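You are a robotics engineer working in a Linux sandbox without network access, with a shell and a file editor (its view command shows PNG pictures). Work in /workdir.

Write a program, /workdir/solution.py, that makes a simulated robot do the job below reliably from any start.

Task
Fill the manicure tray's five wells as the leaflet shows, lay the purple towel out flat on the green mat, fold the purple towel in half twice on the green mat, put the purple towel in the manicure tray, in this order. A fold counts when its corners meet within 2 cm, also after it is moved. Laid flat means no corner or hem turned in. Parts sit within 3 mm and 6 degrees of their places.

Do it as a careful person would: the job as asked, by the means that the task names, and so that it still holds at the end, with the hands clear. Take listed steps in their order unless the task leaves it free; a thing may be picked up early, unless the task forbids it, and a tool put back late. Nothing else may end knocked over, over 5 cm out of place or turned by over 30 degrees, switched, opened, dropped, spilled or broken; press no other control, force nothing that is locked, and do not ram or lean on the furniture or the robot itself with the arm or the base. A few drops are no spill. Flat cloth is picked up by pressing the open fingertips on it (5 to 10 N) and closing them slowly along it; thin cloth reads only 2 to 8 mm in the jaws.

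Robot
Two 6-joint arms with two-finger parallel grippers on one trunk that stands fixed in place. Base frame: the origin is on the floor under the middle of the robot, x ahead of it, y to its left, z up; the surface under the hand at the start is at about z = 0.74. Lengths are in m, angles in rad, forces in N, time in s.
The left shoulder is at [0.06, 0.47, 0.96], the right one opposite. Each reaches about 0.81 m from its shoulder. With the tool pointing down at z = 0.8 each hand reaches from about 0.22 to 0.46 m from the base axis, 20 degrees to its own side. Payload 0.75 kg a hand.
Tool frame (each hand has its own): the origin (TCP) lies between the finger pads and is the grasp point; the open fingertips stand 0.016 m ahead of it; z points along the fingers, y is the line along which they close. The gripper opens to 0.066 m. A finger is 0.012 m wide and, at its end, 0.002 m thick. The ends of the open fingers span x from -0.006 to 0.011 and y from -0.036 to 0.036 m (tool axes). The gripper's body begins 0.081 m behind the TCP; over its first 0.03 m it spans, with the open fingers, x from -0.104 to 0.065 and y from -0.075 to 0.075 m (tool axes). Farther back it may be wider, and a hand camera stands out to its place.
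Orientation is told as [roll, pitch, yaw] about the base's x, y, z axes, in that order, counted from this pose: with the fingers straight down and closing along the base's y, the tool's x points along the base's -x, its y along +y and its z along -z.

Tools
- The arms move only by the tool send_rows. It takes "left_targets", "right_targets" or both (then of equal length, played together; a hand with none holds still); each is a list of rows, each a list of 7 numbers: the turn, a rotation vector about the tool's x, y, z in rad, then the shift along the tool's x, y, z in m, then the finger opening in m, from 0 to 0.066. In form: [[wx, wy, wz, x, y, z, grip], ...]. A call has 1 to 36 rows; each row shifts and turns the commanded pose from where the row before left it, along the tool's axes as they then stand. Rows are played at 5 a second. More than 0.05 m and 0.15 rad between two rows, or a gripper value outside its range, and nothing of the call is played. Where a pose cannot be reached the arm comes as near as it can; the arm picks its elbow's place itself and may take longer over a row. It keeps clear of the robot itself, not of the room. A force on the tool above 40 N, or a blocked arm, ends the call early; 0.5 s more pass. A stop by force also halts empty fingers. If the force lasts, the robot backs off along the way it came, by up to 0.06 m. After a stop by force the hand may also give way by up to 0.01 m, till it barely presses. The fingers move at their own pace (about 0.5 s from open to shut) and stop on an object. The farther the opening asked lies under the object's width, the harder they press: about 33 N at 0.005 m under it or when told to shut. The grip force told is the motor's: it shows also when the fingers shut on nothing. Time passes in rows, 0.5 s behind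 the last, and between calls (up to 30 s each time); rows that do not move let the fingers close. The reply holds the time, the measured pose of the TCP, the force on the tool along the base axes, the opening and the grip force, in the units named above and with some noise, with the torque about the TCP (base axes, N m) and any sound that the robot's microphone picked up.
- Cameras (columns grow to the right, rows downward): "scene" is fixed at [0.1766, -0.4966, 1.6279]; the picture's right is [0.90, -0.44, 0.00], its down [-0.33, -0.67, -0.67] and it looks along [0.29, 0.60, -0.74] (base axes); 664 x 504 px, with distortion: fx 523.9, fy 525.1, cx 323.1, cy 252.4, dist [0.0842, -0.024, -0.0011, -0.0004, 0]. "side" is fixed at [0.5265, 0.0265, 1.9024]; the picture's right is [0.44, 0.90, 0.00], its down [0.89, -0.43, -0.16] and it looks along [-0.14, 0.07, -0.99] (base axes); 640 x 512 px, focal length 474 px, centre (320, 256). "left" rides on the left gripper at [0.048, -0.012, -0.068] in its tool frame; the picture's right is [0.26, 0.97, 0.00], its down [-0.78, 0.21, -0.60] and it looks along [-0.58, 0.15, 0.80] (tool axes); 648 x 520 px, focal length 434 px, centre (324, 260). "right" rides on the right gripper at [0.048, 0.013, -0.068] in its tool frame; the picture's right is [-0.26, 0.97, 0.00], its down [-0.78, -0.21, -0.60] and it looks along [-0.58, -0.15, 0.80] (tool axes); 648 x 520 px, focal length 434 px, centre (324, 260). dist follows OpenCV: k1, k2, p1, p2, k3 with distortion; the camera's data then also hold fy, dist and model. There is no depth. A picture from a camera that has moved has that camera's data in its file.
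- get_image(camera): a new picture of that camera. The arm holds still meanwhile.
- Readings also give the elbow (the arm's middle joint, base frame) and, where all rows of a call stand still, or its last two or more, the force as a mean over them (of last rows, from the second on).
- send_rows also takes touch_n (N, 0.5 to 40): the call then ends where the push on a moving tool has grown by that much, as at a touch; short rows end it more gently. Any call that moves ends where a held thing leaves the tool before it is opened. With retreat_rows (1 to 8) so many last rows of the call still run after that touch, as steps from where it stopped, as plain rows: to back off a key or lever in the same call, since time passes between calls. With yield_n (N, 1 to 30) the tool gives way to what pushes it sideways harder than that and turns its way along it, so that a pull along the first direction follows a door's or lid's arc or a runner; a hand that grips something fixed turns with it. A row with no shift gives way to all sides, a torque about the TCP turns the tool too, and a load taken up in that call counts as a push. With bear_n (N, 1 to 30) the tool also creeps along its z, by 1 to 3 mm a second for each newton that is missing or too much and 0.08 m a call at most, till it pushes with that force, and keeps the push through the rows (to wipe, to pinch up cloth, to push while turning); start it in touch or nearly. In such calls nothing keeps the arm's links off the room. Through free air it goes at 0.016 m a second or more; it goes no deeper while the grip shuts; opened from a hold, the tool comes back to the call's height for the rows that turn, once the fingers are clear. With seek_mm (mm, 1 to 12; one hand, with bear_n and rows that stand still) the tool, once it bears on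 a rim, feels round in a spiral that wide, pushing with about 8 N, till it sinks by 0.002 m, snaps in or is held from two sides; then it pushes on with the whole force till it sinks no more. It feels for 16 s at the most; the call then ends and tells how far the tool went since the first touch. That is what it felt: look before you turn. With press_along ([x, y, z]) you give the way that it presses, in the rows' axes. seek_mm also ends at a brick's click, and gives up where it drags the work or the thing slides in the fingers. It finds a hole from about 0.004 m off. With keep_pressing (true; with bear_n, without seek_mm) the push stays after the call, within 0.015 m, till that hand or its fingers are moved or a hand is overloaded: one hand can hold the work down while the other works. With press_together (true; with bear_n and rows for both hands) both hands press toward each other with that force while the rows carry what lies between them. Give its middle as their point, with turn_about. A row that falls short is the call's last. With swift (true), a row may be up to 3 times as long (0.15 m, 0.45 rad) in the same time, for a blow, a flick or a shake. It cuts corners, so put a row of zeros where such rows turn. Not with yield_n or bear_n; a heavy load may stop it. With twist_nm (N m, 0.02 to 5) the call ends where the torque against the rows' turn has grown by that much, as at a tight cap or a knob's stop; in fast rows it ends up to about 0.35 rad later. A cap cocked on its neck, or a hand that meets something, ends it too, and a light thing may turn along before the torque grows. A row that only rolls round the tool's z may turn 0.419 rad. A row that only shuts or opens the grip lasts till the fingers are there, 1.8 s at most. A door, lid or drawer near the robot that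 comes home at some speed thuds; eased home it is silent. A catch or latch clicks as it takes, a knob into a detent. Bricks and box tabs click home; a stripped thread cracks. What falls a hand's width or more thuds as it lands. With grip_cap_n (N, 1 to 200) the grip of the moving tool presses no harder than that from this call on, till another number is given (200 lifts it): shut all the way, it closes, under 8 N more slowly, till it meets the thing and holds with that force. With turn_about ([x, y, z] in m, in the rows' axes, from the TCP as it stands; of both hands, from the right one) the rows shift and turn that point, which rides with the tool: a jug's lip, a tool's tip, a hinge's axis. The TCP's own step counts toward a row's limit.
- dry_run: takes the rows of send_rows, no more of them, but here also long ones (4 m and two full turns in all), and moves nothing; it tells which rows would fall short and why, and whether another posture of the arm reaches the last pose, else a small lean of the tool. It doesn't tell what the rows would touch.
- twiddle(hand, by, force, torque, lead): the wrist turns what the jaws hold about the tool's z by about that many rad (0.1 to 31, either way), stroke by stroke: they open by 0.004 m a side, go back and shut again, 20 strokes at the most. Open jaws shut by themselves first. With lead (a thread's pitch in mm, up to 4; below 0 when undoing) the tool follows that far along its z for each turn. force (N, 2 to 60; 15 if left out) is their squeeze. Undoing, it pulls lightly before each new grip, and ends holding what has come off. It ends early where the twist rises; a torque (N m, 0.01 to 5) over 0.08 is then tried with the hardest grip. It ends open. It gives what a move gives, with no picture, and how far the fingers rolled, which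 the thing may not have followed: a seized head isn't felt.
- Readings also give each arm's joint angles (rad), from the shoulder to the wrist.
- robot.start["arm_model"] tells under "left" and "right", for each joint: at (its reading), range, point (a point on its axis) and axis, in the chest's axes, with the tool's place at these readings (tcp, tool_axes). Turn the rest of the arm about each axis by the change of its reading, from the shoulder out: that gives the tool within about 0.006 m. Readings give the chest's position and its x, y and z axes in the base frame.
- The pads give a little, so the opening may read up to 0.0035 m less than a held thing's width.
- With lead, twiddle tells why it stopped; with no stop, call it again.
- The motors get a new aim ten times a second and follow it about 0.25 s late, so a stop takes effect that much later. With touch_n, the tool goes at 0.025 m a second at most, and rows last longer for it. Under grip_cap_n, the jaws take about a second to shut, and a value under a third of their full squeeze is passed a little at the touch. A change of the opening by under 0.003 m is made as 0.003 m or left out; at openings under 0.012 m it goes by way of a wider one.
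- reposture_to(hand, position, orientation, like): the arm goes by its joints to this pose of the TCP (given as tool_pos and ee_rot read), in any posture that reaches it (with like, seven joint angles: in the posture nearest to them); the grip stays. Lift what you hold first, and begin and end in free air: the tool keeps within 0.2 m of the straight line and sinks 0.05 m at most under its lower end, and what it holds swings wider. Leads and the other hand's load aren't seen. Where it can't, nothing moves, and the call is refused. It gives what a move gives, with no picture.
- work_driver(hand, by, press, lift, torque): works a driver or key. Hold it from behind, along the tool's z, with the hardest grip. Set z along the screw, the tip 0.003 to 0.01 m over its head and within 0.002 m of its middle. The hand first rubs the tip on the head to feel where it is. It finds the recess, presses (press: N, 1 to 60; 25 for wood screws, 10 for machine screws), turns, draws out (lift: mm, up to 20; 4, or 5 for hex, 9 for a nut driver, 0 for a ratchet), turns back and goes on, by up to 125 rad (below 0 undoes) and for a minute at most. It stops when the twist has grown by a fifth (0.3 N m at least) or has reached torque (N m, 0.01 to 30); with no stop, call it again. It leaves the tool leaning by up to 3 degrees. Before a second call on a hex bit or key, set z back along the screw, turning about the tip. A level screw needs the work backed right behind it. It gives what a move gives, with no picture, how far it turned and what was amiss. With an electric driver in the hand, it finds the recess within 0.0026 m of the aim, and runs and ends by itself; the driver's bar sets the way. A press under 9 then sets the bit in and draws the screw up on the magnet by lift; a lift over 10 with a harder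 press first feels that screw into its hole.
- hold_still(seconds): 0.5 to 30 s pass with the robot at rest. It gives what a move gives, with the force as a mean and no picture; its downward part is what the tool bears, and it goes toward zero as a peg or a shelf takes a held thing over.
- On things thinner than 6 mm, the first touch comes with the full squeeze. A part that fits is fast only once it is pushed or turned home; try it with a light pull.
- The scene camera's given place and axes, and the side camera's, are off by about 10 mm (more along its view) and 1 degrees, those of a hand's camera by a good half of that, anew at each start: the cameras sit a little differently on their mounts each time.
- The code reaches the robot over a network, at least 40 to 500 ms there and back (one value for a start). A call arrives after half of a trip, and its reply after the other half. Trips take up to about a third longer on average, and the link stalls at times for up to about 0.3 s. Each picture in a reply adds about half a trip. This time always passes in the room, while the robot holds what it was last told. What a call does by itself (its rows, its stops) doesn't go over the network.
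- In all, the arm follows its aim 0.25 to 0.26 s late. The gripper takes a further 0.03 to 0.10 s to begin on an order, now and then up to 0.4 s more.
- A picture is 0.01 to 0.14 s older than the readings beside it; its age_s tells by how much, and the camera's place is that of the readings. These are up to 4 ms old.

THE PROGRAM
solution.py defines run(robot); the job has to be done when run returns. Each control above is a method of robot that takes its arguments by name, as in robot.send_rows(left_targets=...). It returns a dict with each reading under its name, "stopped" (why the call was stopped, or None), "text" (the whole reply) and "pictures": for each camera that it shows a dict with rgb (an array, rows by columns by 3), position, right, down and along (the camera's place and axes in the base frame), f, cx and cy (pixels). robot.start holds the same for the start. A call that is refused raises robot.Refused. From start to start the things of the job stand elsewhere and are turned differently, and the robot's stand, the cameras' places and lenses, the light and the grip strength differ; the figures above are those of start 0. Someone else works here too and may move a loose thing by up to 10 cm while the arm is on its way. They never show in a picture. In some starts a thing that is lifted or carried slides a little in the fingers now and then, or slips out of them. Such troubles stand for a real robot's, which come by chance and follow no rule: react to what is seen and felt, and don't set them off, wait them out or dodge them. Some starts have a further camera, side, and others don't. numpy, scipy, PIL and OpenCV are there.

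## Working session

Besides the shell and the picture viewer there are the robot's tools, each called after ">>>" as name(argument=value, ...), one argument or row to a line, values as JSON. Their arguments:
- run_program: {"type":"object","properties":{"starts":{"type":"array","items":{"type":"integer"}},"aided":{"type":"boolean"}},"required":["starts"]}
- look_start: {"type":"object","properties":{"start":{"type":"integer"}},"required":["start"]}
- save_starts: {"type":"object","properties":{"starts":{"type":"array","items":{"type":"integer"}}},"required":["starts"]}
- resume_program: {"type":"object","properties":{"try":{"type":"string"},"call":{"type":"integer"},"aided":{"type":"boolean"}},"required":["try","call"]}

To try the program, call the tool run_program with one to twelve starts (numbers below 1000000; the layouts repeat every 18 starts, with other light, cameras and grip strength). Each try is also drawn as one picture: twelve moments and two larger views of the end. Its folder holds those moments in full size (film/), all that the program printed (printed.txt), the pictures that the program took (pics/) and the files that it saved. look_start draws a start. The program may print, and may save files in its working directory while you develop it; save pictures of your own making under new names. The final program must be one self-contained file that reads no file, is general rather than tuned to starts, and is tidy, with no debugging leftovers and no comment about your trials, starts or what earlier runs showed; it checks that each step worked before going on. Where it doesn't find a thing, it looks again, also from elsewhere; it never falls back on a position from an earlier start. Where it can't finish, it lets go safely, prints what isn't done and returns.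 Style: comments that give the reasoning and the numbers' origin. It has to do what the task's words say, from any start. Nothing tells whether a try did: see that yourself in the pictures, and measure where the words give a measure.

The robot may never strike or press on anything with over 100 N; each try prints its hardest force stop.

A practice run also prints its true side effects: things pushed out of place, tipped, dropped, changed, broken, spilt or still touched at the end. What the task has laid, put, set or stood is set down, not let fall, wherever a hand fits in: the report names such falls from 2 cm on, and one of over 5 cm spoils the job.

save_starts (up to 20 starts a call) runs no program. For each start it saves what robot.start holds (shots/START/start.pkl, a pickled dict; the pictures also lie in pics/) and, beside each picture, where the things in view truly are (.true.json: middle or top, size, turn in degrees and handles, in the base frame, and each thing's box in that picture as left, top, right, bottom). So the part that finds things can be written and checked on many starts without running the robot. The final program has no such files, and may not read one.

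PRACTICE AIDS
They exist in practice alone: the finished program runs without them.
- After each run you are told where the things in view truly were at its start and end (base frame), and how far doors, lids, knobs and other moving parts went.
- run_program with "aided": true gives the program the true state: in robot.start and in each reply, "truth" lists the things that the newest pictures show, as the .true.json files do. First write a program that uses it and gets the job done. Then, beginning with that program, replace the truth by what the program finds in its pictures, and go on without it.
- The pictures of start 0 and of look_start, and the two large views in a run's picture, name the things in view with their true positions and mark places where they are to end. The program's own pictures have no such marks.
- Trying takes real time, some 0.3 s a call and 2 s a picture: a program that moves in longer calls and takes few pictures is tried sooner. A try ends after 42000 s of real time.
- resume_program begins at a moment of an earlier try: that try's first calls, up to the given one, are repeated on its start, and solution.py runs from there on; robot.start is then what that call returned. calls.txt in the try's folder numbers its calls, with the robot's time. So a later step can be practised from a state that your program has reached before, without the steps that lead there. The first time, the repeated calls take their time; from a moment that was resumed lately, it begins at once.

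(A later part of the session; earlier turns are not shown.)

```bash
cd /workdir && cat src/d_rig.py src/f_bench.py
```

```text
# ======================================================================================
# Moving the arms
# ======================================================================================

OTHER = {"left": "right", "right": "left"}


class Setback(Exception):
    """A step went wrong in a way that a fresh look and a new attempt may mend."""


class Failure(Exception):
    """The job cannot be finished."""


def box_points(low, high, spacing):
    """Points that cover the surface of a box."""
    axes = [np.linspace(a, b, max(2, int(round((b - a) / spacing)) + 1)) for a, b in zip(low, high)]
    points = np.stack(np.meshgrid(*axes), axis=-1).reshape(-1, 3)
    return points[np.any((points == low) | (points == high), axis=1)]


def finger_points():
    points = []
    for z in (0.016, 0.010, 0.003, -0.005, -0.014, -0.024, -0.034, -0.045, -0.057, -0.07):
        x0, x1, y0, y1 = (np.interp(-z, -FINGER[:, 0], FINGER[:, i]) for i in range(1, 5))
        points += [[x, y, z] for x in np.linspace(x0, x1, 2 + int((x1 - x0) / 0.011)) for y in (y0, y1)]
    return np.array(points)


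# The rigid parts of a hand in its tool frame, measured in the other hand's pictures:
# rail, motor and wrist, the bracket on one side, the camera on the other.
HAND_BOXES = (((-0.025, -0.075, -0.105), (0.025, 0.075, -0.081)), ((-0.035, -0.035, -0.235), (0.035, 0.035, -0.105)),
              ((-0.106, -0.028, -0.148), (-0.05, 0.028, -0.103)), ((0.04, -0.025, -0.092), (0.066, 0.025, -0.068)))
HAND_POINTS = np.vstack([box_points(low, high, 0.024) for low, high in HAND_BOXES])
FINGER_POINTS = finger_points()


def jaw_points(width):
    one = FINGER_POINTS + [0, width / 2, 0]
    return np.vstack([one, one * [1, -1, 1]])


def arm_points(side, tool):
    """Points on the hand, without its fingers, and on the forearm's underside and flanks."""
    q = joints_for(side, tool)
    elbow = SHOULDER[side] + turn_z(MIRROR[side] * q[0]) @ turn([0, q[1], 0]) @ UPPER_ARM
    spine = np.linspace(tool.outer([0, 0, -HAND]), elbow, 10)[:7]
    flank = 0.04 * at_height(left_of(outward(side, elbow)), 0.0)
    return np.vstack([tool.outer(HAND_POINTS), spine - 0.035 * UP, spine + flank, spine - flank])


def box_distance(points, low, high):
    beyond = np.maximum(np.asarray(low) - points, points - np.asarray(high))
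    return norm(np.maximum(beyond, 0)) + np.minimum(beyond.max(axis=-1), 0)


class Rig:
    """The robot, driven by true tool poses in the table's frame."""

    def __init__(self, robot):
        self.robot, self.reply = robot, robot.start
        self.cal = Calibration(robot.start)
        self.fixed_cameras = [name for name in robot.start["pictures"] if name not in SHOULDER]
        self.command = {side: read_pose(self.reply, side) for side in SHOULDER}   # rows count from this
        self.aim = dict(self.command)                          # where each tool is meant to be
        self.trim = {side: np.zeros(6) for side in SHOULDER}   # extra command that overcomes friction
        self.grip = {side: OPEN for side in SHOULDER}
        self.adrift = set()                                    # arms whose command is only guessed
        self.gains = {}

    # ---- sensing ----

    def tool(self, side):
        return self.cal.true_tool(side, read_pose(self.reply, side), read_joints(self.reply, side))

    def width(self, side):
        return self.reply[side + "_width"]

    def look(self, camera, picture=None):
        picture = picture or self.robot.get_image(camera=camera)["pictures"][camera]
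        view = View(camera, picture, self.gains.get(camera))
        self.gains[camera] = view.gains
        if camera in SHOULDER:
            view.joints = read_joints(self.reply, camera)
            self.hide_fingers(view, self.width(camera))
        view.pose, view.tray = self.cal.camera_pose(view), self.cal.frame("tray")
        for side in SHOULDER.keys() - {camera}:
            self._hide_arm(view, side)
        return view

    def hide_fingers(self, view, width):
        for sign in (-1, 1):
            for i in range(4):
                corners = view.project(finger_corners(FINGER[i:i + 2], width, sign), self.cal.mount[view.camera])
                view.hidden |= grown(hull_mask(view.shape, corners), 3 if i == 0 else 8)

    def _hide_arm(self, view, side):
        tool = self.tool(side)
        joints = joint_frames(side, read_joints(self.reply, side))[0]
        cube = box_points([-0.045] * 3, [0.045] * 3, 1)
        solids = [tool.outer(box_points(low, high, 1)) for low, high in HAND_BOXES]
        solids += [tool.outer(finger_corners(FINGER, self.width(side), sign)) for sign in (-1, 1)]
        solids += [np.vstack([cube + joints[i], cube + joints[i + 1]]) for i in (1, 2)]
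        mask = np.zeros(view.shape, bool)
        for solid in solids:
            if view.pose.inner(solid)[:, 2].min() > 0.03:
                mask |= hull_mask(view.shape, view.project(solid))
        view.hidden |= grown(mask, 3)

    # ---- moving ----

    def follow(self, paths, step=0.03, grips=None, rest=0, **options):
        """Take one or both tools through their lists of poses, in step with each other.

        `step` is the most metres per row, `grips` the openings to reach evenly on the way,
        and `rest` the number of still rows at the end.
        """
        lines = {side: [self.command[side]] + [
            within_reach(side, self.cal.reading_for(side, pose).nudged(self.trim[side])) for pose in path]
            for side, path in paths.items()}
        # Rows that each leg needs; a row may turn by 0.15 rad at the most.
        legs = np.max([[max(norm(b.p - a.p) / step, norm(a.twist_to(b)[:3]) / min(0.14, 8 * step), 1e-6)
                        for a, b in zip(line, line[1:])] for line in lines.values()], axis=0)
        stops = np.r_[0, np.cumsum(legs)]
        count = int(np.ceil(stops[-1]))
        progress = np.interp(np.linspace(0, stops[-1], count + 1), stops, np.arange(len(stops)))
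        rows = {}
        for side, line in lines.items():
            poses = [line[int(s)].blend(line[min(int(s) + 1, len(line) - 1)], s % 1) for s in progress]
            openings = np.linspace(self.grip[side], (grips or {}).get(side, self.grip[side]), count + 1)[1:]
            moves = [a.inv() @ b for a, b in zip(poses, poses[1:])]
            rows[side] = [[*turn_of(move.R), *move.p, opening] for move, opening in zip(moves, openings)]
            rows[side] += [[0.0] * 6 + [openings[-1]]] * rest
            self.command[side], self.aim[side] = line[-1], paths[side][-1]
        self._play(rows, options)

    def set_jaws(self, openings, **options):
        """Run each named hand's jaws through its list of openings; the arms hold still."""
        self._play({side: [[0.0] * 6 + [opening] for opening in series] for side, series in openings.items()}, options)

    def _play(self, rows, options):
        for first in range(0, len(next(iter(rows.values()))), 36):   # a call takes 36 rows at the most
            targets = {side + "_targets": np.array(part[first:first + 36], float).tolist() for side, part in rows.items()}
            self.reply = self.robot.send_rows(**targets, **options)
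            self.grip.update({side: targets[side + "_targets"][-1][6] for side in rows})
            short = [key for key in self.reply if "out of reach" in key]
            if self.reply["stopped"] or short:
                for side in rows:
                    self.command[side], self.aim[side] = read_pose(self.reply, side), self.tool(side)
                    self.trim[side][:] = 0
                    self.adrift.add(side)
                if self.reply["stopped"]:
                    raise Setback(f"the move was stopped: {self.reply['stopped']}")

    def move(self, side, pose, step=0.03, **options):
        self.follow({side: [pose]}, step, **options)

    def refresh_command(self, side):
        """After a stop, make the commanded pose known again by naming it outright."""
        if side in self.adrift:
            self.adrift.discard(side)
            pose = self.command[side]
            try:
                self.reply = self.robot.reposture_to(
                    hand=side, position=pose.p.tolist(), like=list(self.reply[side + "_joint angles"]),
                    orientation=Rotation.from_matrix(pose.R @ DOWN_POSE).as_euler("xyz").tolist())
            except self.robot.Refused:
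                pass   # the guess is good to a centimetre, which the trim makes up for

    def miss(self, side):
        """The twist from where the tool is to where it is meant to be."""
        return self.tool(side).twist_to(self.aim[side])

    def retrim(self, side, gain=0.85):
        """Lean the command against the soft joints' lag, for the moves that follow."""
        limit = np.r_[[0.06] * 3, [0.025] * 3]
        self.trim[side] = np.clip(self.trim[side] + gain * self.miss(side), -limit, limit)

    def creep(self, goals, shares, step=0.02):
        """Go straight to the goals in stages, and trim after each.

        Friction holds a joint back by the same amount as long as it keeps its direction,
        so what one stage measures is right for the next.
        """
        starts = dict(self.aim)
        for share in shares:
            self.follow({side: [starts[side].blend(goal, share)] for side, goal in goals.items()}, step)
            for side in goals:
                self.retrim(side)


# ======================================================================================
# The workplace: what stands where, and how a hand gets about in it
# ======================================================================================

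TRAVEL_Z = TABLE_Z + 0.22   # a carried bottle clears a standing one at this height of the TCP

# The bench's fixed surroundings in the mat's frame, measured in the scene camera's pictures.
WALL_Y = 0.575              # the wall on the left
TABLE_FRONT = -0.225        # the table's front edge
BOARDS = ((0.19, -0.26, 0.26), (0.135, -1.1, -0.48))   # leaflet stands: front foot x, y from, y to
BOARD_SLOPE, BOARD_HEIGHT = 0.6, 0.27                  # they lean back by 0.6 rad
OTHER_KIT = ((-0.15, -1.1, 0.0), (0.15, -0.565, 0.05))  # someone else's work, to the right
PLINTH = ((-0.3, -0.7, 0.0), (0.18, 0.7, 0.845))       # the robot's own, in the base frame


class Bench:
    """What is known of the things on the table, and the moves that keep clear of them."""

    def __init__(self, rig):
        self.rig, self.cal = rig, rig.cal
        self.places = {}     # part -> pose of its foot, for the parts that stand or lie about
        self.loads = {}      # side -> (part, its pose in the tool's frame)
        self.heap = None     # search tree of points in the towel, as long as that is only in the way

    @property
    def mat(self):
        return self.cal.frame("mat")

    @property
    def tray(self):
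        return self.cal.frame("tray")

    def ground(self, xy):
        """The points of the table, the mat or the tray that lie at these places."""
        points = at_height(xy, TABLE_Z)
        for landmark, size in LANDMARKS.items():
            local = self.cal.frame(landmark).inner(points)[..., :2]
            points[..., 2] = np.where(np.all(np.abs(local) < size[:2] / 2, axis=-1), TABLE_Z + size[2], points[..., 2])
        sunken = box_distance(self.tray.inner(points)[..., :2], *COMPARTMENT) < 0
        points[..., 2] = np.where(sunken, TABLE_Z + TRAY_FLOOR, points[..., 2])
        return points

    # ---- clearance ----

    def gap(self, points, ignore=(), ground=True):
        """The least distance from these points to anything known."""
        local = self.mat.inner(points)
        gaps = [WALL_Y - local[:, 1], box_distance(local, *OTHER_KIT), box_distance(points, *PLINTH)]
        for foot, y_from, y_to in BOARDS:
            front = (foot - local[:, 0]) * np.cos(BOARD_SLOPE) + local[:, 2] * np.sin(BOARD_SLOPE)
            gaps.append(np.max([front, y_from - local[:, 1], local[:, 1] - y_to, local[:, 2] - BOARD_HEIGHT], axis=0))
        if ground:
            gaps.append(points[:, 2] - MAT_Z)
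        if "tray" not in ignore:
            size = LANDMARKS["tray"]
            gaps.append(box_distance(self.tray.inner(points), size * [-0.5, -0.5, 0], size * [0.5, 0.5, 1]))
        gaps += [part.distance(pose.inner(points)) for part, pose in self.places.items() if part not in ignore]
        if self.heap is not None:   # soft, and known only by a hull that is too large
            gaps.append(0.004 + self.heap.query(points, distance_upper_bound=0.04)[0])
        return float(np.min(gaps))

    def room(self, side, tool, width=OPEN, ignore=(), touching=False):
        """The gap round the arm at a pose; with `touching`, the fingertips may be on the ground."""
        body, jaws = arm_points(side, tool), jaw_points(width)
        if side in self.loads and self.loads[side][0] not in ignore:
            part, held = self.loads[side]
            jaws = np.vstack([jaw_points(part.grip_width), held.outer(part.skin)])
        return min(self.gap(body, ignore), self.gap(tool.outer(jaws), ignore, ground=not touching))

    def apart(self, side, tool, other=None):
        """The gap between this arm at a pose and the other one, where it is or at `other`."""
        other = other or self.rig.aim[OTHER[side]]
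        clouds = [np.vstack([arm_points(arm, pose), pose.outer(jaw_points(OPEN))])[::2]
                  for arm, pose in ((side, tool), (OTHER[side], other))]
        return float(cdist(*clouds).min())

    def allows(self, side, tool, spare=0.012):
        return reachable(side, tool, -0.015) and reachable(side, self.cal.reading_for(side, tool), spare)

    # ---- travel ----

    def hub(self, side, yaw=None):
        """A pose in free air in front of the shoulder, where the hand can turn any way."""
        place = SHOULDER[side] + [0.27, MIRROR[side] * 0.10, 0.05]
        return Pose(place, tool_axes(heading(outward(side, place)) if yaw is None else yaw))

    def _swing(self, side, start, end):
        """Poses from start to end with the joints moving evenly, so that none runs into its stop."""
        first, last = joints_for(side, start), joints_for(side, end)
        path = []
        for share in np.linspace(0, 1, 3 + int(np.abs(last - first).max() / 0.2))[1:-1]:
            pose = joint_frames(side, first + share * (last - first))[2]
            path.append(pose.shifted(UP * max(0.0, min(start.p[2], end.p[2]) - pose.p[2])))
        return path + [end]

    def route(self, side, goal, height=TRAVEL_Z):
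        """Up to the travel height, across, and down; by way of the hub where that gives more room."""
        start = self.rig.aim[side]
        up, over = (pose.shifted(UP * max(0.0, height - pose.p[2])) for pose in (start, goal))
        best = None
        for pull in (0.0, 0.3, 0.6, 1.0):
            stops = [up]
            for end in (up, over) if pull else ():
                q, home = joints_for(side, end), joints_for(side, self.hub(side))
                stops.append(joint_frames(side, q + pull * (home - q) * [1, 1, 1, 1, 1, 0])[2])
            path = [pose for a, b in zip(stops, stops[1:] + [over]) for pose in self._swing(side, a, b)]
            room = min(self.room(side, pose) for pose in path[:-1])
            if best is None or room > best[0] + 0.003:
                best = (room, path)
            if room > min(0.03, self.room(side, up), self.room(side, over)) - 0.002:
                break
        return [up] + best[1] + [goal]

    def low_height(self, side, goal):
        """The lowest travel height at which hand and load keep 2 cm from everything, or nearest to that."""
        def room(height):
            route = self.route(side, goal, height)[1:-1]
            between = [a.blend(b, share) for a, b in zip(route, route[1:]) for share in (0.25, 0.5, 0.75)]
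            return min(0.02, *(self.room(side, pose) for pose in route + between))

        best = (-np.inf, None)
        for height in max(self.rig.aim[side].p[2], goal.p[2]) + np.array([0.0, 0.025, 0.05, 0.08, 0.12]):
            best = max(best, (round(room(height), 3), -height))
            if best[0] >= 0.02:
                break
        return -best[1]

    def travel(self, goals, height=TRAVEL_Z, step=0.035, **options):
        routes = {}
        for side, goal in goals.items():
            if side in self.rig.adrift:
                self.rig.move(side, self.route(side, goal, height)[0])
                self.rig.refresh_command(side)
            self.rig.trim[side][:] = 0
            routes[side] = self.route(side, goal, height)
        count = max(len(route) for route in routes.values())
        self.rig.follow({side: route + route[-1:] * (count - len(route)) for side, route in routes.items()},
                        step, **options)

    # ---- looking ----

    def viewpoint(self, side, target, yaw, distance, lean=0.0, other=None):
        """A tool pose that has the target in the gap between the open fingers, or None.

        The hand leans outward by as much more than `lean` as it takes to get there. It keeps
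        away from the other hand, if that one's pose is given as `other`.
        """
        window = unit([-0.4, -0.1 * MIRROR[side], 0.9])
        bearing = heading(outward(side, target))
        for extra in np.arange(0, 1.0, 0.07):
            for twist in (0.0, 0.3, -0.3):
                R = tool_axes(yaw + twist, lean + extra, bearing)
                tool = Pose(target - R @ (window * distance + self.cal.told_mount[side].p), R)
                if (tool.p[0] > 0.2 and self.allows(side, tool) and self.room(side, tool) > 0.035
                        and (other is None or self.apart(side, tool, other) > 0.07)):
                    return tool
        return None

    def fixed_views(self, pictures=None):
        """Pictures of the fixed cameras, leaving out one that is dazzled."""
        views = [self.rig.look(camera, pictures and pictures[camera]) for camera in self.rig.fixed_cameras]
        return [view for view in views if np.median(view.value) < 0.93 and view.paint("green").any()]

    def clutter(self, view):
        """Where the parts are in a view, with a margin."""
        poses = {**self.places, **{part: self.rig.tool(side) @ held for side, (part, held) in self.loads.items()}}
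        mask = np.zeros(view.shape, bool)
        for part, pose in poses.items():
            points = pose.outer(part.skin + 0.005 * unit((part.skin - UP * part.height / 2) / [1, 1, 3]))
            if view.pose.inner(points)[:, 2].min() > 0.01:
                mask |= hull_mask(view.shape, view.project(points))
        return grown(mask, 5)

    def mark(self, view, slack=0.02, landmarks=tuple(LANDMARKS)):
        clutter = self.clutter(view)
        for landmark in landmarks:
            mark_landmark(view, landmark, self.cal.frame(landmark), slack, clutter)

    def find_landmarks_roughly(self):
        pictures = self.rig.robot.start["pictures"]
        views = [self.rig.look(side, pictures[side]) for side in SHOULDER] + self.fixed_views(pictures)
        for yaw in (0.0, 0.8, -0.8, None):
            found = {landmark: search_landmark(views, landmark) for landmark in LANDMARKS}
            if all(place is not None for place in found.values()):
                for landmark, place in found.items():
                    self.cal.put(landmark, place)
                return
            if yaw is not None:
                self.rig.follow({side: [self.hub(side, yaw * MIRROR[side])] for side in SHOULDER}, rest=1)
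                views += [self.rig.look(side) for side in SHOULDER] + self.fixed_views()
        raise Setback("the mat or the tray is nowhere to be seen")

    def survey(self):
        """Calibrate by showing both hand cameras the landmarks from many sides. Returns the views."""
        self.find_landmarks_roughly()
        half = LANDMARKS["mat"] / 2
        middle, tray = self.mat.p, self.tray.p
        near_left, far_left, near_right, far_right = (self.mat.outer(half * [x, y, 0]) for y in (1, -1) for x in (-1, 1))
        # (target, yaw, distance, lean): the yaws and leans vary so that each wrist joint's error shows.
        tour = {"left": [(tray, 1.1, 0.36, 0), (tray, 0.1, 0.40, 0), (tray, 0.0, 0.36, 0.5), (far_left, -0.6, 0.36, 0.3),
                         (middle, -1.2, 0.50, 0.2), (tray, -1.3, 0.34, 0.2), (near_left, -2.3, 0.32, 0),
                         (near_left, -0.6, 0.33, 0), (near_left, 1.2, 0.36, 0)],
                "right": [(middle, 1.2, 0.48, 0.2), (far_right, 0.6, 0.36, 0.3), (near_right, 2.3, 0.30, 0),
                          (far_right, 2.0, 0.36, 0.3), (near_right, 0.9, 0.42, 0.4), (near_right, 0.3, 0.32, 0),
                          (far_right, -0.7, 0.36, 0.3), (near_right, -1.0, 0.34, 0), (near_right, 1.5, 0.38, 0)]}
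        views = []
        for stop in range(len(tour["left"])):
            goals = {side: self.viewpoint(side, *tour[side][stop]) or self.hub(side) for side in SHOULDER}
            self.travel(goals, rest=1)
            views += [self.rig.look(side) for side in SHOULDER]
            if stop in (2, 5):
                views += self.fixed_views()
        for side in SHOULDER:
            own = [view for view in views if view.camera == side]
            self.cal.mount[side] = fit_camera_mount(own, self.cal.told_mount[side])
            for view in own:
                view.hidden[:] = False
                self.rig.hide_fingers(view, OPEN)
        for view in views:
            self.mark(view, 0.08, ["mat"])
        self.cal.adjust(views, [80, 60, 40, 25, 15, 8, 5, 3], learn=False)
        self.find_tray(views)
        for view in views:
            self.mark(view, 0.05)
        self.cal.adjust(views, [80, 60, 40, 25, 15, 8, 5, 3, 2, 1.5, 1.5])
        return views

    def find_tray(self, views):
        place = search_landmark(views, "tray")
        if place is None:
            raise Setback("the tray is nowhere to be seen")
        self.cal.put("tray", turn_wells_forward(views, place))

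    def register(self, views):
        """Refine the poses of fresh views by the landmarks' edges. Tells whether the tray is where it was."""
        votes = [tray_votes(view, self.tray, self.clutter(view)) for view in views]
        in_place = sum(np.sum(~vote) for vote in votes) < 30 + 0.08 * sum(map(len, votes))
        for view in views:
            self.mark(view, landmarks=LANDMARKS if in_place else ["mat"])
        self.cal.loosen("tray", [0.001, 0.001, 0.004])   # it is light, and a part going in may nudge it
        self.cal.adjust(views, [12, 6, 3, 2, 1.5])
        return in_place

    def sweep(self):
        """Registered pictures of the whole workplace from several sides; follows the tray if it has moved."""
        views = []
        for spot_left, spot_right, yaw in (((0.1, 0.42), (-0.05, -0.05), 0.5), ((-0.12, 0.45), (-0.1, -0.35), -0.4),
                                           ((-0.08, 0.15), (0.0, -0.35), 1.2), ((0.05, 0.42), (-0.1, -0.3), 0.1)):
            self.travel({side: self.viewpoint(side, self.mat.outer([*spot, 0]), yaw * MIRROR[side], 0.4) or self.hub(side)
                         for side, spot in (("left", spot_left), ("right", spot_right)) if side not in self.loads}, rest=1)
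            views += [self.rig.look(side) for side in SHOULDER if side not in self.loads]
        views += self.fixed_views()
        if not self.register(views):
            self.find_tray(views)
            for view in views:
                self.mark(view, 0.05)
                view.tray = self.tray
            self.cal.adjust(views, [40, 25, 15, 8, 5, 3, 2, 1.5])
        return views

    def find_heap(self, views):
        """Note where the towel is: in the places that look purple from all sides."""
        spots = Grid(*WORK_AREA, 0.01).xy.reshape(-1, 2)
        masks = [ndimage.binary_fill_holes(view.paint("purple")) for view in views]
        inside = []
        for z in TABLE_Z + np.arange(0.005, 0.1, 0.01):
            spots = spots[painted_share(views, masks, at_height(spots, z), 3) > 0.85]
            inside += list(at_height(spots, z))
        self.heap = cKDTree(inside) if inside else None
```

```bash
cd /workdir && cat src/g_filling.py; cat exp/dbg.py exp/e9.py
```

```text
# ======================================================================================
# Step 1: filling the wells
# ======================================================================================

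# The grasps that are weighed: from which side of the part the hand comes, and how far it leans
# from the part's axis. The strong leans reach far wells and stand a fallen part up again.
BEARINGS = np.arange(24) * np.pi / 12
LEANS = np.array([0.0, 0.2, 0.4, 0.55, 0.7, 0.82, -0.2, -0.4, -0.55, -0.7, -0.82, -0.97])
PAD = np.array([FINGER_MIDDLE, 0.0, 0.008])   # the point of the tool that goes on the part's axis
APPROACH = 0.065                              # the last stretch to a grasp runs along the fingers
SET_DOWN = 0.004                              # a command this much too deep presses with 2 to 3 N
PART_GRIP = 22                                # N; firm, and yet kind to thin plastic and foam
# Where to aim, try after try, in mm outward from the arm and to its left. A part that misses its
# well is pushed outward by the yielding arm, so the first try is a little on the near side.
AIMS = np.array([(-0.5, 0), (-2, 0), (1, 0), (-0.7, 1.5), (-0.7, -1.5), (-3.3, 0), (-0.5, 0)]) / 1000
SURE = 0.5                                    # credit above which a fit is believed; empty ground gets under 0.4


def grasp_on(part, bearing, lean):
    """A tool pose in the part's frame."""
    R = tool_axes(bearing, lean, bearing)
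    return Pose(UP * (part.grip_z - PAD[2]) - R @ PAD, R)


class Filling:
    """Brings the five parts into their wells, by way of the mat where one grasp will not do."""

    def __init__(self, bench):
        self.bench, self.rig = bench, bench.rig
        self.label_known = set()

    def well(self, part):
        return self.bench.tray @ part.well

    def run(self):
        waiting = list(PARTS)
        while waiting:
            part = self.next_of(waiting)
            self.seat(part)
            waiting.remove(part)

    def next_of(self, waiting):
        """The next part in the leaflet's order, unless it would bar the hand's way to another one's well."""
        places, ease = self.bench.places, {}
        for part in waiting:
            self.bench.places = {**places, part: self.well(part)}
            ease[part] = min([max(self.ratings(side, other, self.well(other)).max() for side in SHOULDER)
                              for other in waiting if other is not part], default=np.inf)
            self.bench.places = places
            if ease[part] > 0.5:
                break
        return max(ease, key=ease.get)

    def seat(self, part):
        """Move a part, in as many goes as it takes, until it is seen in its well."""
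        for _ in range(16):
            try:
                if self.bench.loads:   # still in the hand after a setback: set it down for a new grip
                    self.put(next(iter(self.bench.loads)), part, direct=False)
                if self.seated(part, self.locate(part)):
                    return
                self.put(self.pick(part), part)
            except Setback as setback:
                print(f"{part.name}: {setback}")
                self.recover()
        raise Failure(f"the {part.name} could not be put in its well")

    def seated(self, part, pose):
        # A part that is down in its well is held within 1 mm by it; one on the brim stands 14 mm
        # higher or leans. The bounds lie in between, with room for the error of the fit.
        off = self.well(part).inv() @ pose
        return norm(off.p[:2]) < 0.004 and off.p[2] < 0.006 and off.R[2, 2] > np.cos(0.1)

    def recover(self):
        for side in SHOULDER:
            if side in self.bench.loads and not self.holds(side):
                part, held = self.bench.loads.pop(side)
                self.bench.places[part] = Pose(self.bench.ground((self.rig.tool(side) @ held).p), np.eye(3))
                self.label_known.discard(part)
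            rise = 0.025 if side in self.bench.loads else max(0.0, TRAVEL_Z - self.rig.aim[side].p[2])
            self.rig.move(side, self.rig.aim[side].shifted(UP * rise), 0.02)
            self.rig.refresh_command(side)
            if side not in self.bench.loads:
                self.rig.set_jaws({side: [OPEN]})

    def holds(self, side):
        return self.rig.width(side) > 0.006

    # ---- finding ----

    def find_parts(self, views, parts):
        self.bench.find_heap(views)
        spots = self.bench.ground(Grid(*WORK_AREA, 0.005).xy.reshape(-1, 2))
        local = self.bench.mat.inner(spots)
        spots = spots[(local[:, 0] > TABLE_FRONT - 0.02) & (local[:, 1] < WALL_Y) & (local[:, 1] > OTHER_KIT[1][1])]
        for part in parts:
            well = self.well(part)
            pose, credit = fit_part(best_views(views, well.outer(part.middle), 4), part, [well], loose_modes(0.001))
            if credit < 0.7:
                pose, credit = max((pose, credit), search_part(views, part, spots), key=lambda fit: fit[1])
            self.bench.places.pop(part, None)
            self.label_known.discard(part)
            if credit > 0.35:
                self.bench.places[part] = pose

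    def nearer_arm(self, point):
        return min(SHOULDER, key=lambda side: norm(point - SHOULDER[side]))

    def close_view(self, point, offsets, distance=0.2):
        """A picture of a point from near by, turned from the arm's own direction by one of the offsets."""
        side = self.nearer_arm(point)
        for farther in (0.0, 0.04, 0.09, 0.16):
            for offset in offsets:
                tool = self.bench.viewpoint(side, point, heading(outward(side, point)) + offset, distance + farther,
                                            lean=0.35 * np.cos(offset))
                if tool:
                    self.make_way(side, tool)
                    self.bench.travel({side: tool}, self.bench.low_height(side, tool), rest=1)
                    return [self.rig.look(side)]
        return []

    def make_way(self, side, tool):
        other = OTHER[side]
        if self.bench.apart(side, tool) < 0.15 or MIRROR[other] * self.rig.aim[other].p[1] > -0.2:
            self.bench.travel({other: self.bench.hub(other)})

    def locate(self, part):
        """The part's pose from close up. If it is not where it was, the whole bench is searched."""
        for search in range(3):
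            if search or part not in self.bench.places:
                self.find_parts(self.bench.sweep(), PARTS if search < 2 else [part])
            guess = self.bench.places.get(part)
            if guess is None:
                continue
            middle = guess.outer(UP * part.height / 2)
            views = self.close_view(middle, (0.8, 0.4, 0.0)) + self.close_view(middle, (-0.8, -0.4, 1.4))
            if not self.bench.register(views) and not search:
                continue
            pose, credit = fit_resting(views, part, guess, 0.003)
            tilted, tilted_credit = fit_part(views, part, [pose], loose_modes(0.003, 0.1, 0.15))
            if tilted_credit > credit + 0.15 and tilted.R[2, 2] < np.cos(0.08):
                pose, credit = tilted, tilted_credit
            if credit > SURE:
                if part.label and upright(pose) and not self.seated(part, pose):
                    pose = self.turn_to_label(views, part, pose)
                self.bench.places[part] = pose
                return pose
        raise Setback("it is nowhere to be seen")

    def turn_to_label(self, views, part, pose):
        """The pose with its x axis on the label; looks from more sides until an edge of that shows."""
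        middle = pose.outer(UP * part.height / 2)
        angle, doubt = read_label(views, part, pose)
        for offsets in ((2.3, 2.0, 1.7), (-2.3, -2.0, -1.7)):
            if doubt < 0.06:
                break
            views = views + self.close_view(middle, offsets)
            angle, doubt = read_label(views, part, pose)
        if doubt < 0.06 or part not in self.label_known:
            pose = Pose(pose.p, pose.R @ turn_z(angle))
        if doubt < 0.06:
            self.label_known.add(part)
        return pose

    # ---- planning ----

    def rate(self, side, part, pose, grasp):
        """How good a grasp is with the part at a pose; minus infinity if it cannot be had."""
        tool = pose @ grasp
        before = tool.ahead(-APPROACH)
        if abs(tool.R[2, 1]) > 0.2 or tool.R[2, 2] > -0.5:   # jaws must close level, and come from above
            return -np.inf
        if not all(reachable(side, stop, 0.02) for stop in (tool, before, tool.shifted(UP * 0.08))):
            return -np.inf
        if not self.bench.allows(side, tool):
            return -np.inf
        stops = (tool, tool.ahead(-0.02), tool.shifted(UP * 0.025), before)
        body = self.bench.gap(np.vstack([arm_points(side, stop) for stop in stops[::3]]), [part])
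        jaws = self.bench.gap(np.vstack([stop.outer(jaw_points(part.grip_width + 0.01)) for stop in stops]),
                              [part, "tray"], ground=False)
        squeeze = max(0.004 - body, 0.001 - jaws, 0.0)   # the shapes are drawn a few millimetres too large
        if squeeze > 0.005:
            return -np.inf
        q = joints_for(side, tool)
        lean = np.arccos(-tool.R[2, 2].clip(-1, 1))
        return (min(body / 0.02, 1) + 1.5 * min(jaws / 0.012, 1) - 0.6 * lean ** 2 - 0.03 * q[5] ** 2 - 0.1 * q[3] ** 2
                + 0.3 * reachable(side, tool, 0.045) - 3 * max(0.4 - q[4], 0.0) - 400 * squeeze)

    def ratings(self, side, part, pose):
        """`rate` for all bearings (rows) and leans (columns)."""
        table = np.full((len(BEARINGS), len(LEANS)), -np.inf)
        if norm(pose.p - SHOULDER[side]) < 0.8:
            for i in range(0, len(BEARINGS), len(BEARINGS) // 4 if part.square else 1):
                table[i] = [self.rate(side, part, pose, grasp_on(part, BEARINGS[i], lean)) for lean in LEANS]
        return table

    def stages(self, part):
        """Free spots on the mat, where both arms reach, for setting a part down in between."""
        mat = self.bench.mat
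        spots = [at_height(xy, MAT_Z) for xy in Grid((0.34, -0.04), (0.52, 0.21), 0.04).xy.reshape(-1, 2)]
        spots = [spot for spot in spots if np.all(np.abs(mat.inner(spot))[:2] < LANDMARKS["mat"][:2] / 2 - 0.035)]
        spots.sort(key=lambda spot: norm(spot[:2] - [0.38, 0.1])
                   - 4 * min(0.07, self.bench.gap(spot + 0.03 * at_height(circle(8), 1), [part], ground=False)))
        return [Pose(spot, np.eye(3)) for spot in spots[:1] + spots[2:8:5]]

    def plan(self, part, now, direct=True):
        """Given each arm's ratings of the grasps as things are: (side, index of the grasp, where to put it)."""
        def best_move(tables, pose, there, spins):
            """The best (worth, side, index, goal) with the part turned at `pose` by one of the spins."""
            moves = [(-np.inf,)]
            for side in tables:
                for spin in spins:
                    total = tables[side] + np.roll(there[side], -spin, axis=0)
                    moves.append((total.max(), side, np.unravel_index(total.argmax(), total.shape),
                                  Pose(pose.p, pose.R @ turn_z(BEARINGS[spin]))))
            return max(moves, key=lambda move: move[0])

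        count = len(BEARINGS)
        well = self.well(part)
        at_well = {side: self.ratings(side, part, well) for side in SHOULDER}
        easiest = max(table.max() for table in at_well.values())
        if easiest == -np.inf:
            raise Failure(f"no hand gets to the well of the {part.name}")
        alike = range(0, count, count if part.label else count // 4 if part.square else 1)
        best = best_move(now, well, at_well, alike if direct else ())
        for stage in self.stages(part):
            if best[0] > max(table.max() for table in now.values()) + easiest - 1.0:
                break
            at_stage = {side: self.ratings(side, part, stage) for side in SHOULDER}
            for spin in range(count):
                first = best_move(now, stage, at_stage, [spin])
                onward = best_move({side: np.roll(at_stage[side], -spin, axis=0) for side in SHOULDER},
                                   well, at_well, alike)[0]
                # A stage adds two ratings of 2.8 at best, and the handling counts against it. One
                # from which the well is not to be had yet is still better than none.
                best = max(best, (first[0] + max(onward, -10) - 6.3, *first[1:]), key=lambda move: move[0])
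        if best[0] == -np.inf:
            raise Setback("no way to take hold of it was found")
        return best[1:]

    def opening_at(self, part, tool):
        """The widest opening that leaves the fingers clear of the neighbours."""
        for opening in np.linspace(OPEN, part.grip_width + 0.008, 7):
            jaws = np.vstack([tool.ahead(-back).outer(jaw_points(opening)) for back in (0, 0.015, 0.03)])
            if self.bench.gap(jaws, [part, "tray"], ground=False) > min(0.008, (opening - part.grip_width) / 2):
                break
        return opening

    # ---- handling ----

    def pick(self, part):
        bench, rig = self.bench, self.rig
        pose = bench.places[part]
        side, (i, j), _ = self.plan(part, {side: self.ratings(side, part, pose) for side in SHOULDER})
        tool = pose @ grasp_on(part, BEARINGS[i], LEANS[j])
        start = tool.ahead(-APPROACH - max(0.0, part.height - part.grip_z - 0.01)).shifted(UP * 0.015)
        self.make_way(side, tool)
        bench.travel({side: start}, bench.low_height(side, start))
        # Someone may have moved the part meanwhile, so look before and after going down round it.
        rig.creep({side: start.blend(tool, 0.3)}, [1.0])
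        self.expect(side, part, pose)
        rig.set_jaws({side: [self.opening_at(part, tool)]})
        rig.creep({side: tool}, [0.45, 0.8, 1.0])
        self.expect(side, part, pose)
        rig.set_jaws({side: [0.0]}, grip_cap_n=PART_GRIP)
        # The jaws centre the part between them and square it up.
        held = rig.tool(side).inv() @ bench.places.pop(part)
        bench.loads[side] = (part, held.shifted([0, -held.outer(UP * part.grip_z)[1], 0]))
        if not self.holds(side):
            raise Setback("the jaws closed on nothing")
        rig.trim[side][5] = max(rig.trim[side][5], 0.0) + 0.008   # friction now works the other way
        rig.move(side, tool.shifted(UP * 0.03), 0.015)
        return side

    def expect(self, side, part, pose):
        seen, credit = fit_part([self.rig.look(side)], part, [pose], loose_modes(0.002, 0.03))
        if credit < 0.4 or norm(seen.p - pose.p) > 0.006:
            raise Setback("it is no longer where it was")

    def watch_post(self, side, tool, point):
        """Where the other hand sees a held part from, as nearly across the holding hand's view as it can."""
        other = OTHER[side]
        bearing = heading(outward(other, point))
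        for distance in np.arange(0.24, 0.8, 0.04):
            post = self.bench.viewpoint(other, point, bearing, distance, lean=0.4, other=tool)
            if post:
                return post
        return self.bench.hub(other, bearing)

    def measure_hold(self, side, looseness=1.0):
        """See with both hand cameras how the part sits in the jaws. Returns its pose."""
        if not self.holds(side):
            raise Setback("it slipped out of the fingers")
        part, held = self.bench.loads[side]
        views = [self.rig.look(camera) for camera in SHOULDER]
        if not self.bench.register(views) and norm(self.rig.aim[side].p - self.bench.tray.p) < 0.25:
            self.rig.move(side, self.rig.aim[side].shifted(UP * 0.03))
            self.find_parts(self.bench.sweep(), [other for other in PARTS if other is not part])
            raise Setback("the tray is no longer where it was")
        tool = self.rig.tool(side)
        guess = tool @ held
        x, y, z = tool.R.T
        pivot = guess.p - tool.outer(PAD)
        # It can slide and swing in the plane of the jaws, and hardly otherwise.
        modes = [np.r_[0, 0, 0, shift] for shift in (0.004 * looseness * x, 0.001 * y, 0.004 * looseness * z)]
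        modes += [np.r_[swing, np.cross(swing, pivot)] for swing in (0.012 * x, 0.08 * looseness * y, 0.012 * z)]
        if not part.square:   # a turn about its own axis does not show
            modes = [mode - np.r_[guess.R[:, 2] * (mode[:3] @ guess.R[:, 2]), 0, 0, 0] for mode in modes]
        pose, credit = fit_part(views, part, [guess], modes)
        if credit < SURE:
            guesses = [guess.nudged(swing * modes[4] / looseness).shifted(-UP * drop)
                       for swing in (0, -2.5, 2.5, -5, 5) for drop in (0.0, 0.008, 0.016)]
            pose, credit = fit_part(views, part, guesses, modes)
        if credit > 0.4:
            self.bench.loads[side] = (part, tool.inv() @ pose)
        return tool @ self.bench.loads[side][1]

    def put(self, side, part, direct=True):
        """Carry the held part to its well, or to a stage on the way, and set it down there."""
        bench = self.bench
        held = bench.loads[side][1]
        likeness = np.array([[np.trace(grasp_on(part, bearing, lean).R @ held.R) for lean in LEANS]
                             for bearing in BEARINGS])
        goal = self.plan(part, {side: 1000 * (likeness - likeness.max())}, direct)[2]
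        in_tray = bench.tray.inv() @ goal
        in_well = norm(in_tray.p - part.well.p) < 1e-3
        start = self.holding_at(side, goal, 0.09)
        self.make_way(side, start)
        bench.travel({side: start}, bench.low_height(side, start), step=0.025)
        bench.travel({OTHER[side]: self.watch_post(side, self.holding_at(side, goal, 0.035), goal.p + UP * 0.05)})
        if in_well:
            pose = self.insert(side, in_tray)
        else:
            self.rig.creep({side: self.holding_at(side, goal, 0.03)}, [0.6, 1.0])
            self.measure_hold(side)
            self.rig.creep({side: self.holding_at(side, goal, 0.012)}, [1.0])
            self.rig.move(side, self.holding_at(side, goal, -SET_DOWN), 0.004, rest=1)
            pose = self.rig.tool(side) @ bench.loads[side][1]
        self.release(side, Pose(at_height(pose.p, goal.p[2]), turn_z(heading(pose.R[:, 0]))))

    def holding_at(self, side, goal, height):
        """The tool pose that has the held part this high above a goal."""
        return goal.shifted(UP * height) @ self.bench.loads[side][1].inv()

    def insert(self, side, in_tray):
        """Lower the held part into its well; where it hangs on the brim, rise and aim a little aside."""
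        rig = self.rig

        def above(height):
            goal = self.bench.tray @ in_tray
            aside = turn_z(heading(outward(side, goal.p))) @ at_height(aim, 0.0)
            tool = self.holding_at(side, goal.shifted(aside), 0.0)
            if (not reachable(side, rig.cal.reading_for(side, tool), 0.0, RESERVE)
                    or self.bench.gap(arm_points(side, tool)) < -0.004):
                raise Setback("it has shifted in the fingers")
            return tool.shifted(UP * height)

        for aim in AIMS:
            rig.move(side, above(0.085), 0.015)
            # Stages are long and the last trim is gentle, since a joint that turns back lags anew.
            rig.creep({side: above(0.05)}, [0.55, 1.0])
            self.measure_hold(side)
            rig.move(side, above(0.032), 0.015)
            rig.retrim(side, 0.6)
            self.measure_hold(side, 0.4)
            rig.move(side, above(0.006), 0.004, rest=1)
            if rig.miss(side)[5] < -0.003:   # a few small circles and twists work it off the chamfer
                ring = [above(0.005).nudged(0.003 * np.array([0, 0, 20 * x * y, x, y, 0])) for x, y in circle(12)]
                rig.follow({side: ring + [above(0.005)]}, 0.002, rest=1)
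            rig.move(side, above(-SET_DOWN), 0.004, rest=1)
            if rig.miss(side)[5] > -SET_DOWN - 0.007:
                pose = self.measure_hold(side)
                if norm(self.bench.tray.inner(pose.p) - in_tray.p) < 0.008 and upright(pose):
                    return pose
        raise Setback("it did not go down into its well")

    def release(self, side, pose):
        part, _ = self.bench.loads.pop(side)
        self.bench.places[part] = pose
        tool = self.rig.aim[side]
        self.rig.set_jaws({side: [part.grip_width + 0.004, self.opening_at(part, tool)]})
        self.rig.trim[side][5] += 0.008
        self.rig.move(side, tool.ahead(-APPROACH - max(0.0, part.height - part.grip_z - 0.01)), 0.012)
        self.rig.move(side, self.rig.aim[side].shifted(UP * 0.03), grips={side: OPEN})

# ---- development only ----
import pickle, time, traceback
np.set_printoptions(precision=1, suppress=True, linewidth=200)
LOG=[]; TRUTH={}; T0=time.time()
def T_up(r):
    for t in r.get('truth') or []: TRUTH[t['name']+('T' if 'top' in t else '')]=t
class Spy:
    def __init__(s,robot): s._r=robot; s.start=robot.start; s.Refused=robot.Refused; s.n=0; s.t=0; T_up(robot.start)
    def __getattr__(s,name):
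        def f(**kw):
            s.n+=1; r=getattr(s._r,name)(**kw); T_up(r); s.t=r.get('t',s.t)
            if name=='get_image': s.pic=r['pictures'][kw['camera']]
            ex={k:r[k] for k in r if k not in s.start and 'allow' not in k and 'mean' not in k and k not in('taken','truth')}
            if ex or r['stopped']: note('!!',name,r['stopped'],ex)
            return r
        return f
SPY=None
import builtins
NOTES=[]
def note(*a): NOTES.append(' '.join(map(str,(f'[{SPY.n} {SPY.t:.0f}s v{len(LOG)}]',)+a)))
def print(*a,**k): note('##',*a)
_look=Rig.look
def look(self,camera,picture=None):
    v=_look(self,camera,picture); p=dict(picture or SPY.pic)
    p['rgb']=cv2.imencode('.png',p['rgb'])[1]
    v.idx=len(LOG); e=dict(n=SPY.n,cam=camera,pic=p,truth=dict(TRUTH),x=self.cal.x.copy(),slot=self.cal.slot,tools={k:(self.tool(k).p,self.tool(k).R,self.width(k)) for k in SHOULDER})
    LOG.append(e); v.entry=e; LIVE.add(v)
    return v
import weakref
LIVE=weakref.WeakSet()
cv2.setNumThreads(1)
View.__del__=lambda v:hasattr(v,"entry") and freeze(v)
def freeze(v): v.entry.update(pose=(v.pose.p,v.pose.R),gains=v.gains,hidden=np.packbits(v.hidden),joints=v.joints)
Rig.look=look
def dump():
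    for v in LIVE: freeze(v)
    pickle.dump(LOG,open('log.pkl','wb'))
def spied(f):
    def run(robot):
        global SPY
        SPY=Spy(robot)
        try: f(SPY)
        except Exception: note(traceback.format_exc()[-900:]);builtins.print(traceback.format_exc()[-200:])
        dump(); note('end real',round(time.time()-T0),'cpu',round(time.process_time()),'MB',__import__('resource').getrusage(0).ru_maxrss//1000);open('notes.txt','w').write('\n'.join(NOTES)+'\n');builtins.print(NOTES[-1])
    return run
NM=dict(zip(PARTS,['remover bottle','nail buffer block','cuticle cream jar','red polish bottle','pink polish bottle']))
def true_pose(b,part):
    if NM[part] not in TRUTH: return None
    W=b.mat@Pose(at_height(TRUTH['green matT']['top'],.74),np.eye(3)).inv();t=TRUTH[NM[part]]
    return W@Pose(t['centre'],turn_z(np.radians(t['yaw']-90))),t['tilt']
def vs_truth(b,part,pose):
    t=true_pose(b,part)
    if t is None: return ''
    return 'err',(pose.outer(UP*part.height/2)-t[0].p)*1000,'yaw %.0f'%np.degrees(wrap(heading(pose.R[:,0])-heading(t[0].R[:,0]),np.pi/2 if part.square else 2*np.pi)),'tilt %.0f/%s'%(np.degrees(np.arccos(min(1,pose.R[2,2]))),t[1])
def hook(cls,name,after=None,before=None):
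    f=getattr(cls,name)
    def g(self,*a,**k):
        if before: before(self,*a)
        r=f(self,*a,**k)
        if after: after(self,r,*a)
        return r
    setattr(cls,name,g)
_fp=fit_part;LAST=[0]
def fit_part(views,part,guesses,modes):
    pose,c=_fp(views,part,guesses,modes);LAST[0]=round(float(c),2)
    for v in views: v.entry['fit']=(PARTS.index(part),pose.p,pose.R,c,guesses[0].p,guesses[0].R,np.array(modes))
    return pose,c
hook(Filling,'locate',lambda s,r,p:note('locate',p.name,r.p*1000,LAST,*vs_truth(s.bench,p,r)))
hook(Filling,'plan',lambda s,r,*a:note('plan',r[0],'lean',LEANS[r[1][1]],r[2].p*1000))
hook(Filling,'expect',lambda s,r,k,*a:note('expect',LAST,'miss',s.rig.miss(k)*1000))
hook(Filling,'measure_hold',lambda s,r,k,*a:note('hold',LAST,'w %.1f'%(s.rig.width(k)*1000),s.bench.loads[k][1].p*1000,'miss',s.rig.miss(k)*1000,*vs_truth(s.bench,s.bench.loads[k][0],r)))
hook(Filling,'release',before=lambda s,k,p:note('release miss',s.rig.miss(k)*1000,'tray',s.rig.cal.x[s.rig.cal.slot['tray']]*1000))
hook(Bench,'sweep',before=lambda s:note('sweep'))
def _mv(s,r,paths,step=0.03,*a):
    if step<=0.01 and VERB: note('   miss',*[s.miss(k)*1000 for k in paths])
VERB=[1]
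hook(Rig,'follow',_mv)
def _tr(s,r,views):
    W=s.mat@Pose(at_height(TRUTH['green matT']['top'],.74),np.eye(3)).inv() if TRUTH else None
    for v in views: v.entry['x']=s.cal.x.copy()
    if W and VERB:
        t=W.inv()@s.tray;tt=TRUTH['manicure tray'];note('   reg',r,'tray err',(t.p-tt['centre'])[:2]*1000,'%.1f'%(np.degrees(heading(t.R[:,0]))-tt['yaw']),tt['centre'])
hook(Bench,'register',_tr)
import os,glob
def _enc(o):
    if isinstance(o,Pose): return ('P',o.p,o.R)
    if isinstance(o,Part): return ('Q',PARTS.index(o))
    if isinstance(o,dict): return ('D',[(_enc(k),_enc(v)) for k,v in o.items()])
    return ('V',o)
def _dec(o):
    return Pose(o[1],o[2]) if o[0]=='P' else PARTS[o[1]] if o[0]=='Q' else {_dec(k):_dec(v) for k,v in o[1]} if o[0]=='D' else o[1]
def ckpt(b,tag,**extra):
    g=b.rig
    d=dict(tag=tag,t=SPY.t,q=np.r_[g.reply['left_joint angles'],g.reply['right_joint angles']],cal=_enc(vars(g.cal)),places=_enc(b.places),extra=_enc(extra),truth=dict(TRUTH),reply={k:v for k,v in g.reply.items() if k!='pictures'},
           rig=_enc({k:v for k,v in vars(g).items() if k not in('robot','reply','cal')}))
    pickle.dump(d,open(f'ckpt_{SPY.n}.pkl','wb'));note('CKPT',tag)
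def restore(robot):
    s=robot.start;best=None
    C=[pickle.load(open(f,'rb')) for f in glob.glob('/workdir/runs/*/ckpt_*.pkl')] if not EMB else pickle.loads(__import__('base64').b64decode(EMB))
    q=np.r_[s['left_joint angles'],s['right_joint angles']] if 'left_joint angles' in s else None
    d=min(C,key=lambda d:abs(d['t']-s['t'])*.01+(0 if q is None else norm(d['q']-q)))
    note('restored',d['tag'],d['t'],s['t'],None if q is None else norm(d['q']-q))
    g=Rig.__new__(Rig);vars(g).update(_dec(d['rig']));g.robot=robot;g.reply=d['reply'];g.cal=Calibration.__new__(Calibration);vars(g.cal).update(_dec(d['cal']))
    b=Bench(g);b.places=_dec(d['places']);TRUTH.update({**d['truth'],**TRUTH})
    return b,d['tag'],_dec(d['extra'])
EMB=None
def tw():
    t=TRUTH.get('purple towel')
    return '' if not t else ' '.join(','.join('%d'%round(x*1000-(740 if i==2 else 0)) for i,x in enumerate(c)) for c in t['own_corners'])+' open %s top %d'%(t['lies_open'],t['top_z']*1000-740)
SPYPICS=[1]
def _spy(s,tag,sides):
    if SPYPICS:
        for k in sides: s.rig.look(k)
    note('  ',tag,*['%s w%.1f f%.0f miss%s F%s'%(k[0],s.rig.width(k)*1000,s.rig.reply[k+'_finger_force'],s.rig.miss(k)[3:]*1000,s.rig.reply[k+'_contact_force']) for k in sides],tw())
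Hands.spy=_spy
def _fpr(s,r,views,*a):
    for v in views: v.entry['pts']=[(at_height(s.outline[::2],MAT_Z+.002),(0,255,255))]
    note('footprint %.4f'%s.area,*['%d,%d:%d'%(*(c[0]*1000),np.degrees(c[2])) for c in s.corners()[:7]],'|',tw())
hook(Footprint,'__init__',_fpr)
hook(Towel,'hang',lambda s,r,k:note('hang',k,'L %.3f'%r,'nip',s.rig.tool(k).outer(NIP)*1000-[0,0,740],tw()))
hook(Towel,'free_hem',lambda s,r,f:note('free_hem',r and ({k:p[2].p*1000 for k,p in r[0].items()},r[1:])))
hook(Towel,'lies_flat',lambda s,r,f:note('flat?',r,*(f.quad()*1000),cdist(f.quad(),f.outline).min(1)*1000))
hook(Towel,'inspect',lambda s,r,c,z:(note('inspect',{k:v[0]*1000 for k,v in c.items()},tw()),[v.entry.update(insp=(c[k],z)) for k in r for v in r[k]]))
for _n in ('fold_lengthwise','fold_across','stow'):
    hook(Towel,_n,before=lambda s,q,_n=_n:(note('quad',*(q*1000)),ckpt(s.bench,_n,q=q)))
hook(Towel,'open_out',before=lambda s,f:ckpt(s.bench,'open_out',at=f.middle))
hook(Towel,'spread',before=lambda s,*a:ckpt(s.bench,'spread',at=s.last_seen))
def _spy(s,tag,sides):
    if tag in SPYPICS:
        for k in sides: s.rig.look(k)
    note('  ',tag,*['%s w%.1f nip%s miss%s'%(k[0],s.rig.width(k)*1000,(s.rig.tool(k).outer(NIP)*1000-[0,0,740]).round().astype(int),(s.rig.miss(k)[3:]*1000).round().astype(int)) for k in sides],tw() if tag in SPYPICS else '')
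Hands.spy=_spy
SPYPICS=['up','laid','high','draped']
ATTEMPTS=1
@spied
def run(robot):
    VERB.clear()
    if robot.start['t']<1:
        rig=Rig(robot);b=Bench(rig);f=Filling(b);f.find_parts(b.survey(),PARTS);f.run()
        Towel(b).run()
        return
    b,tag,ex=restore(robot);t=Towel(b)
    S=['fold_lengthwise','fold_across','stow']
    if tag in S:
        q=ex['q']
        for n in S[S.index(tag):]: q=getattr(t,n)(q)
        return
    t.last_seen=np.array(TRUTH['purple towel']['centre']);t.run()
```

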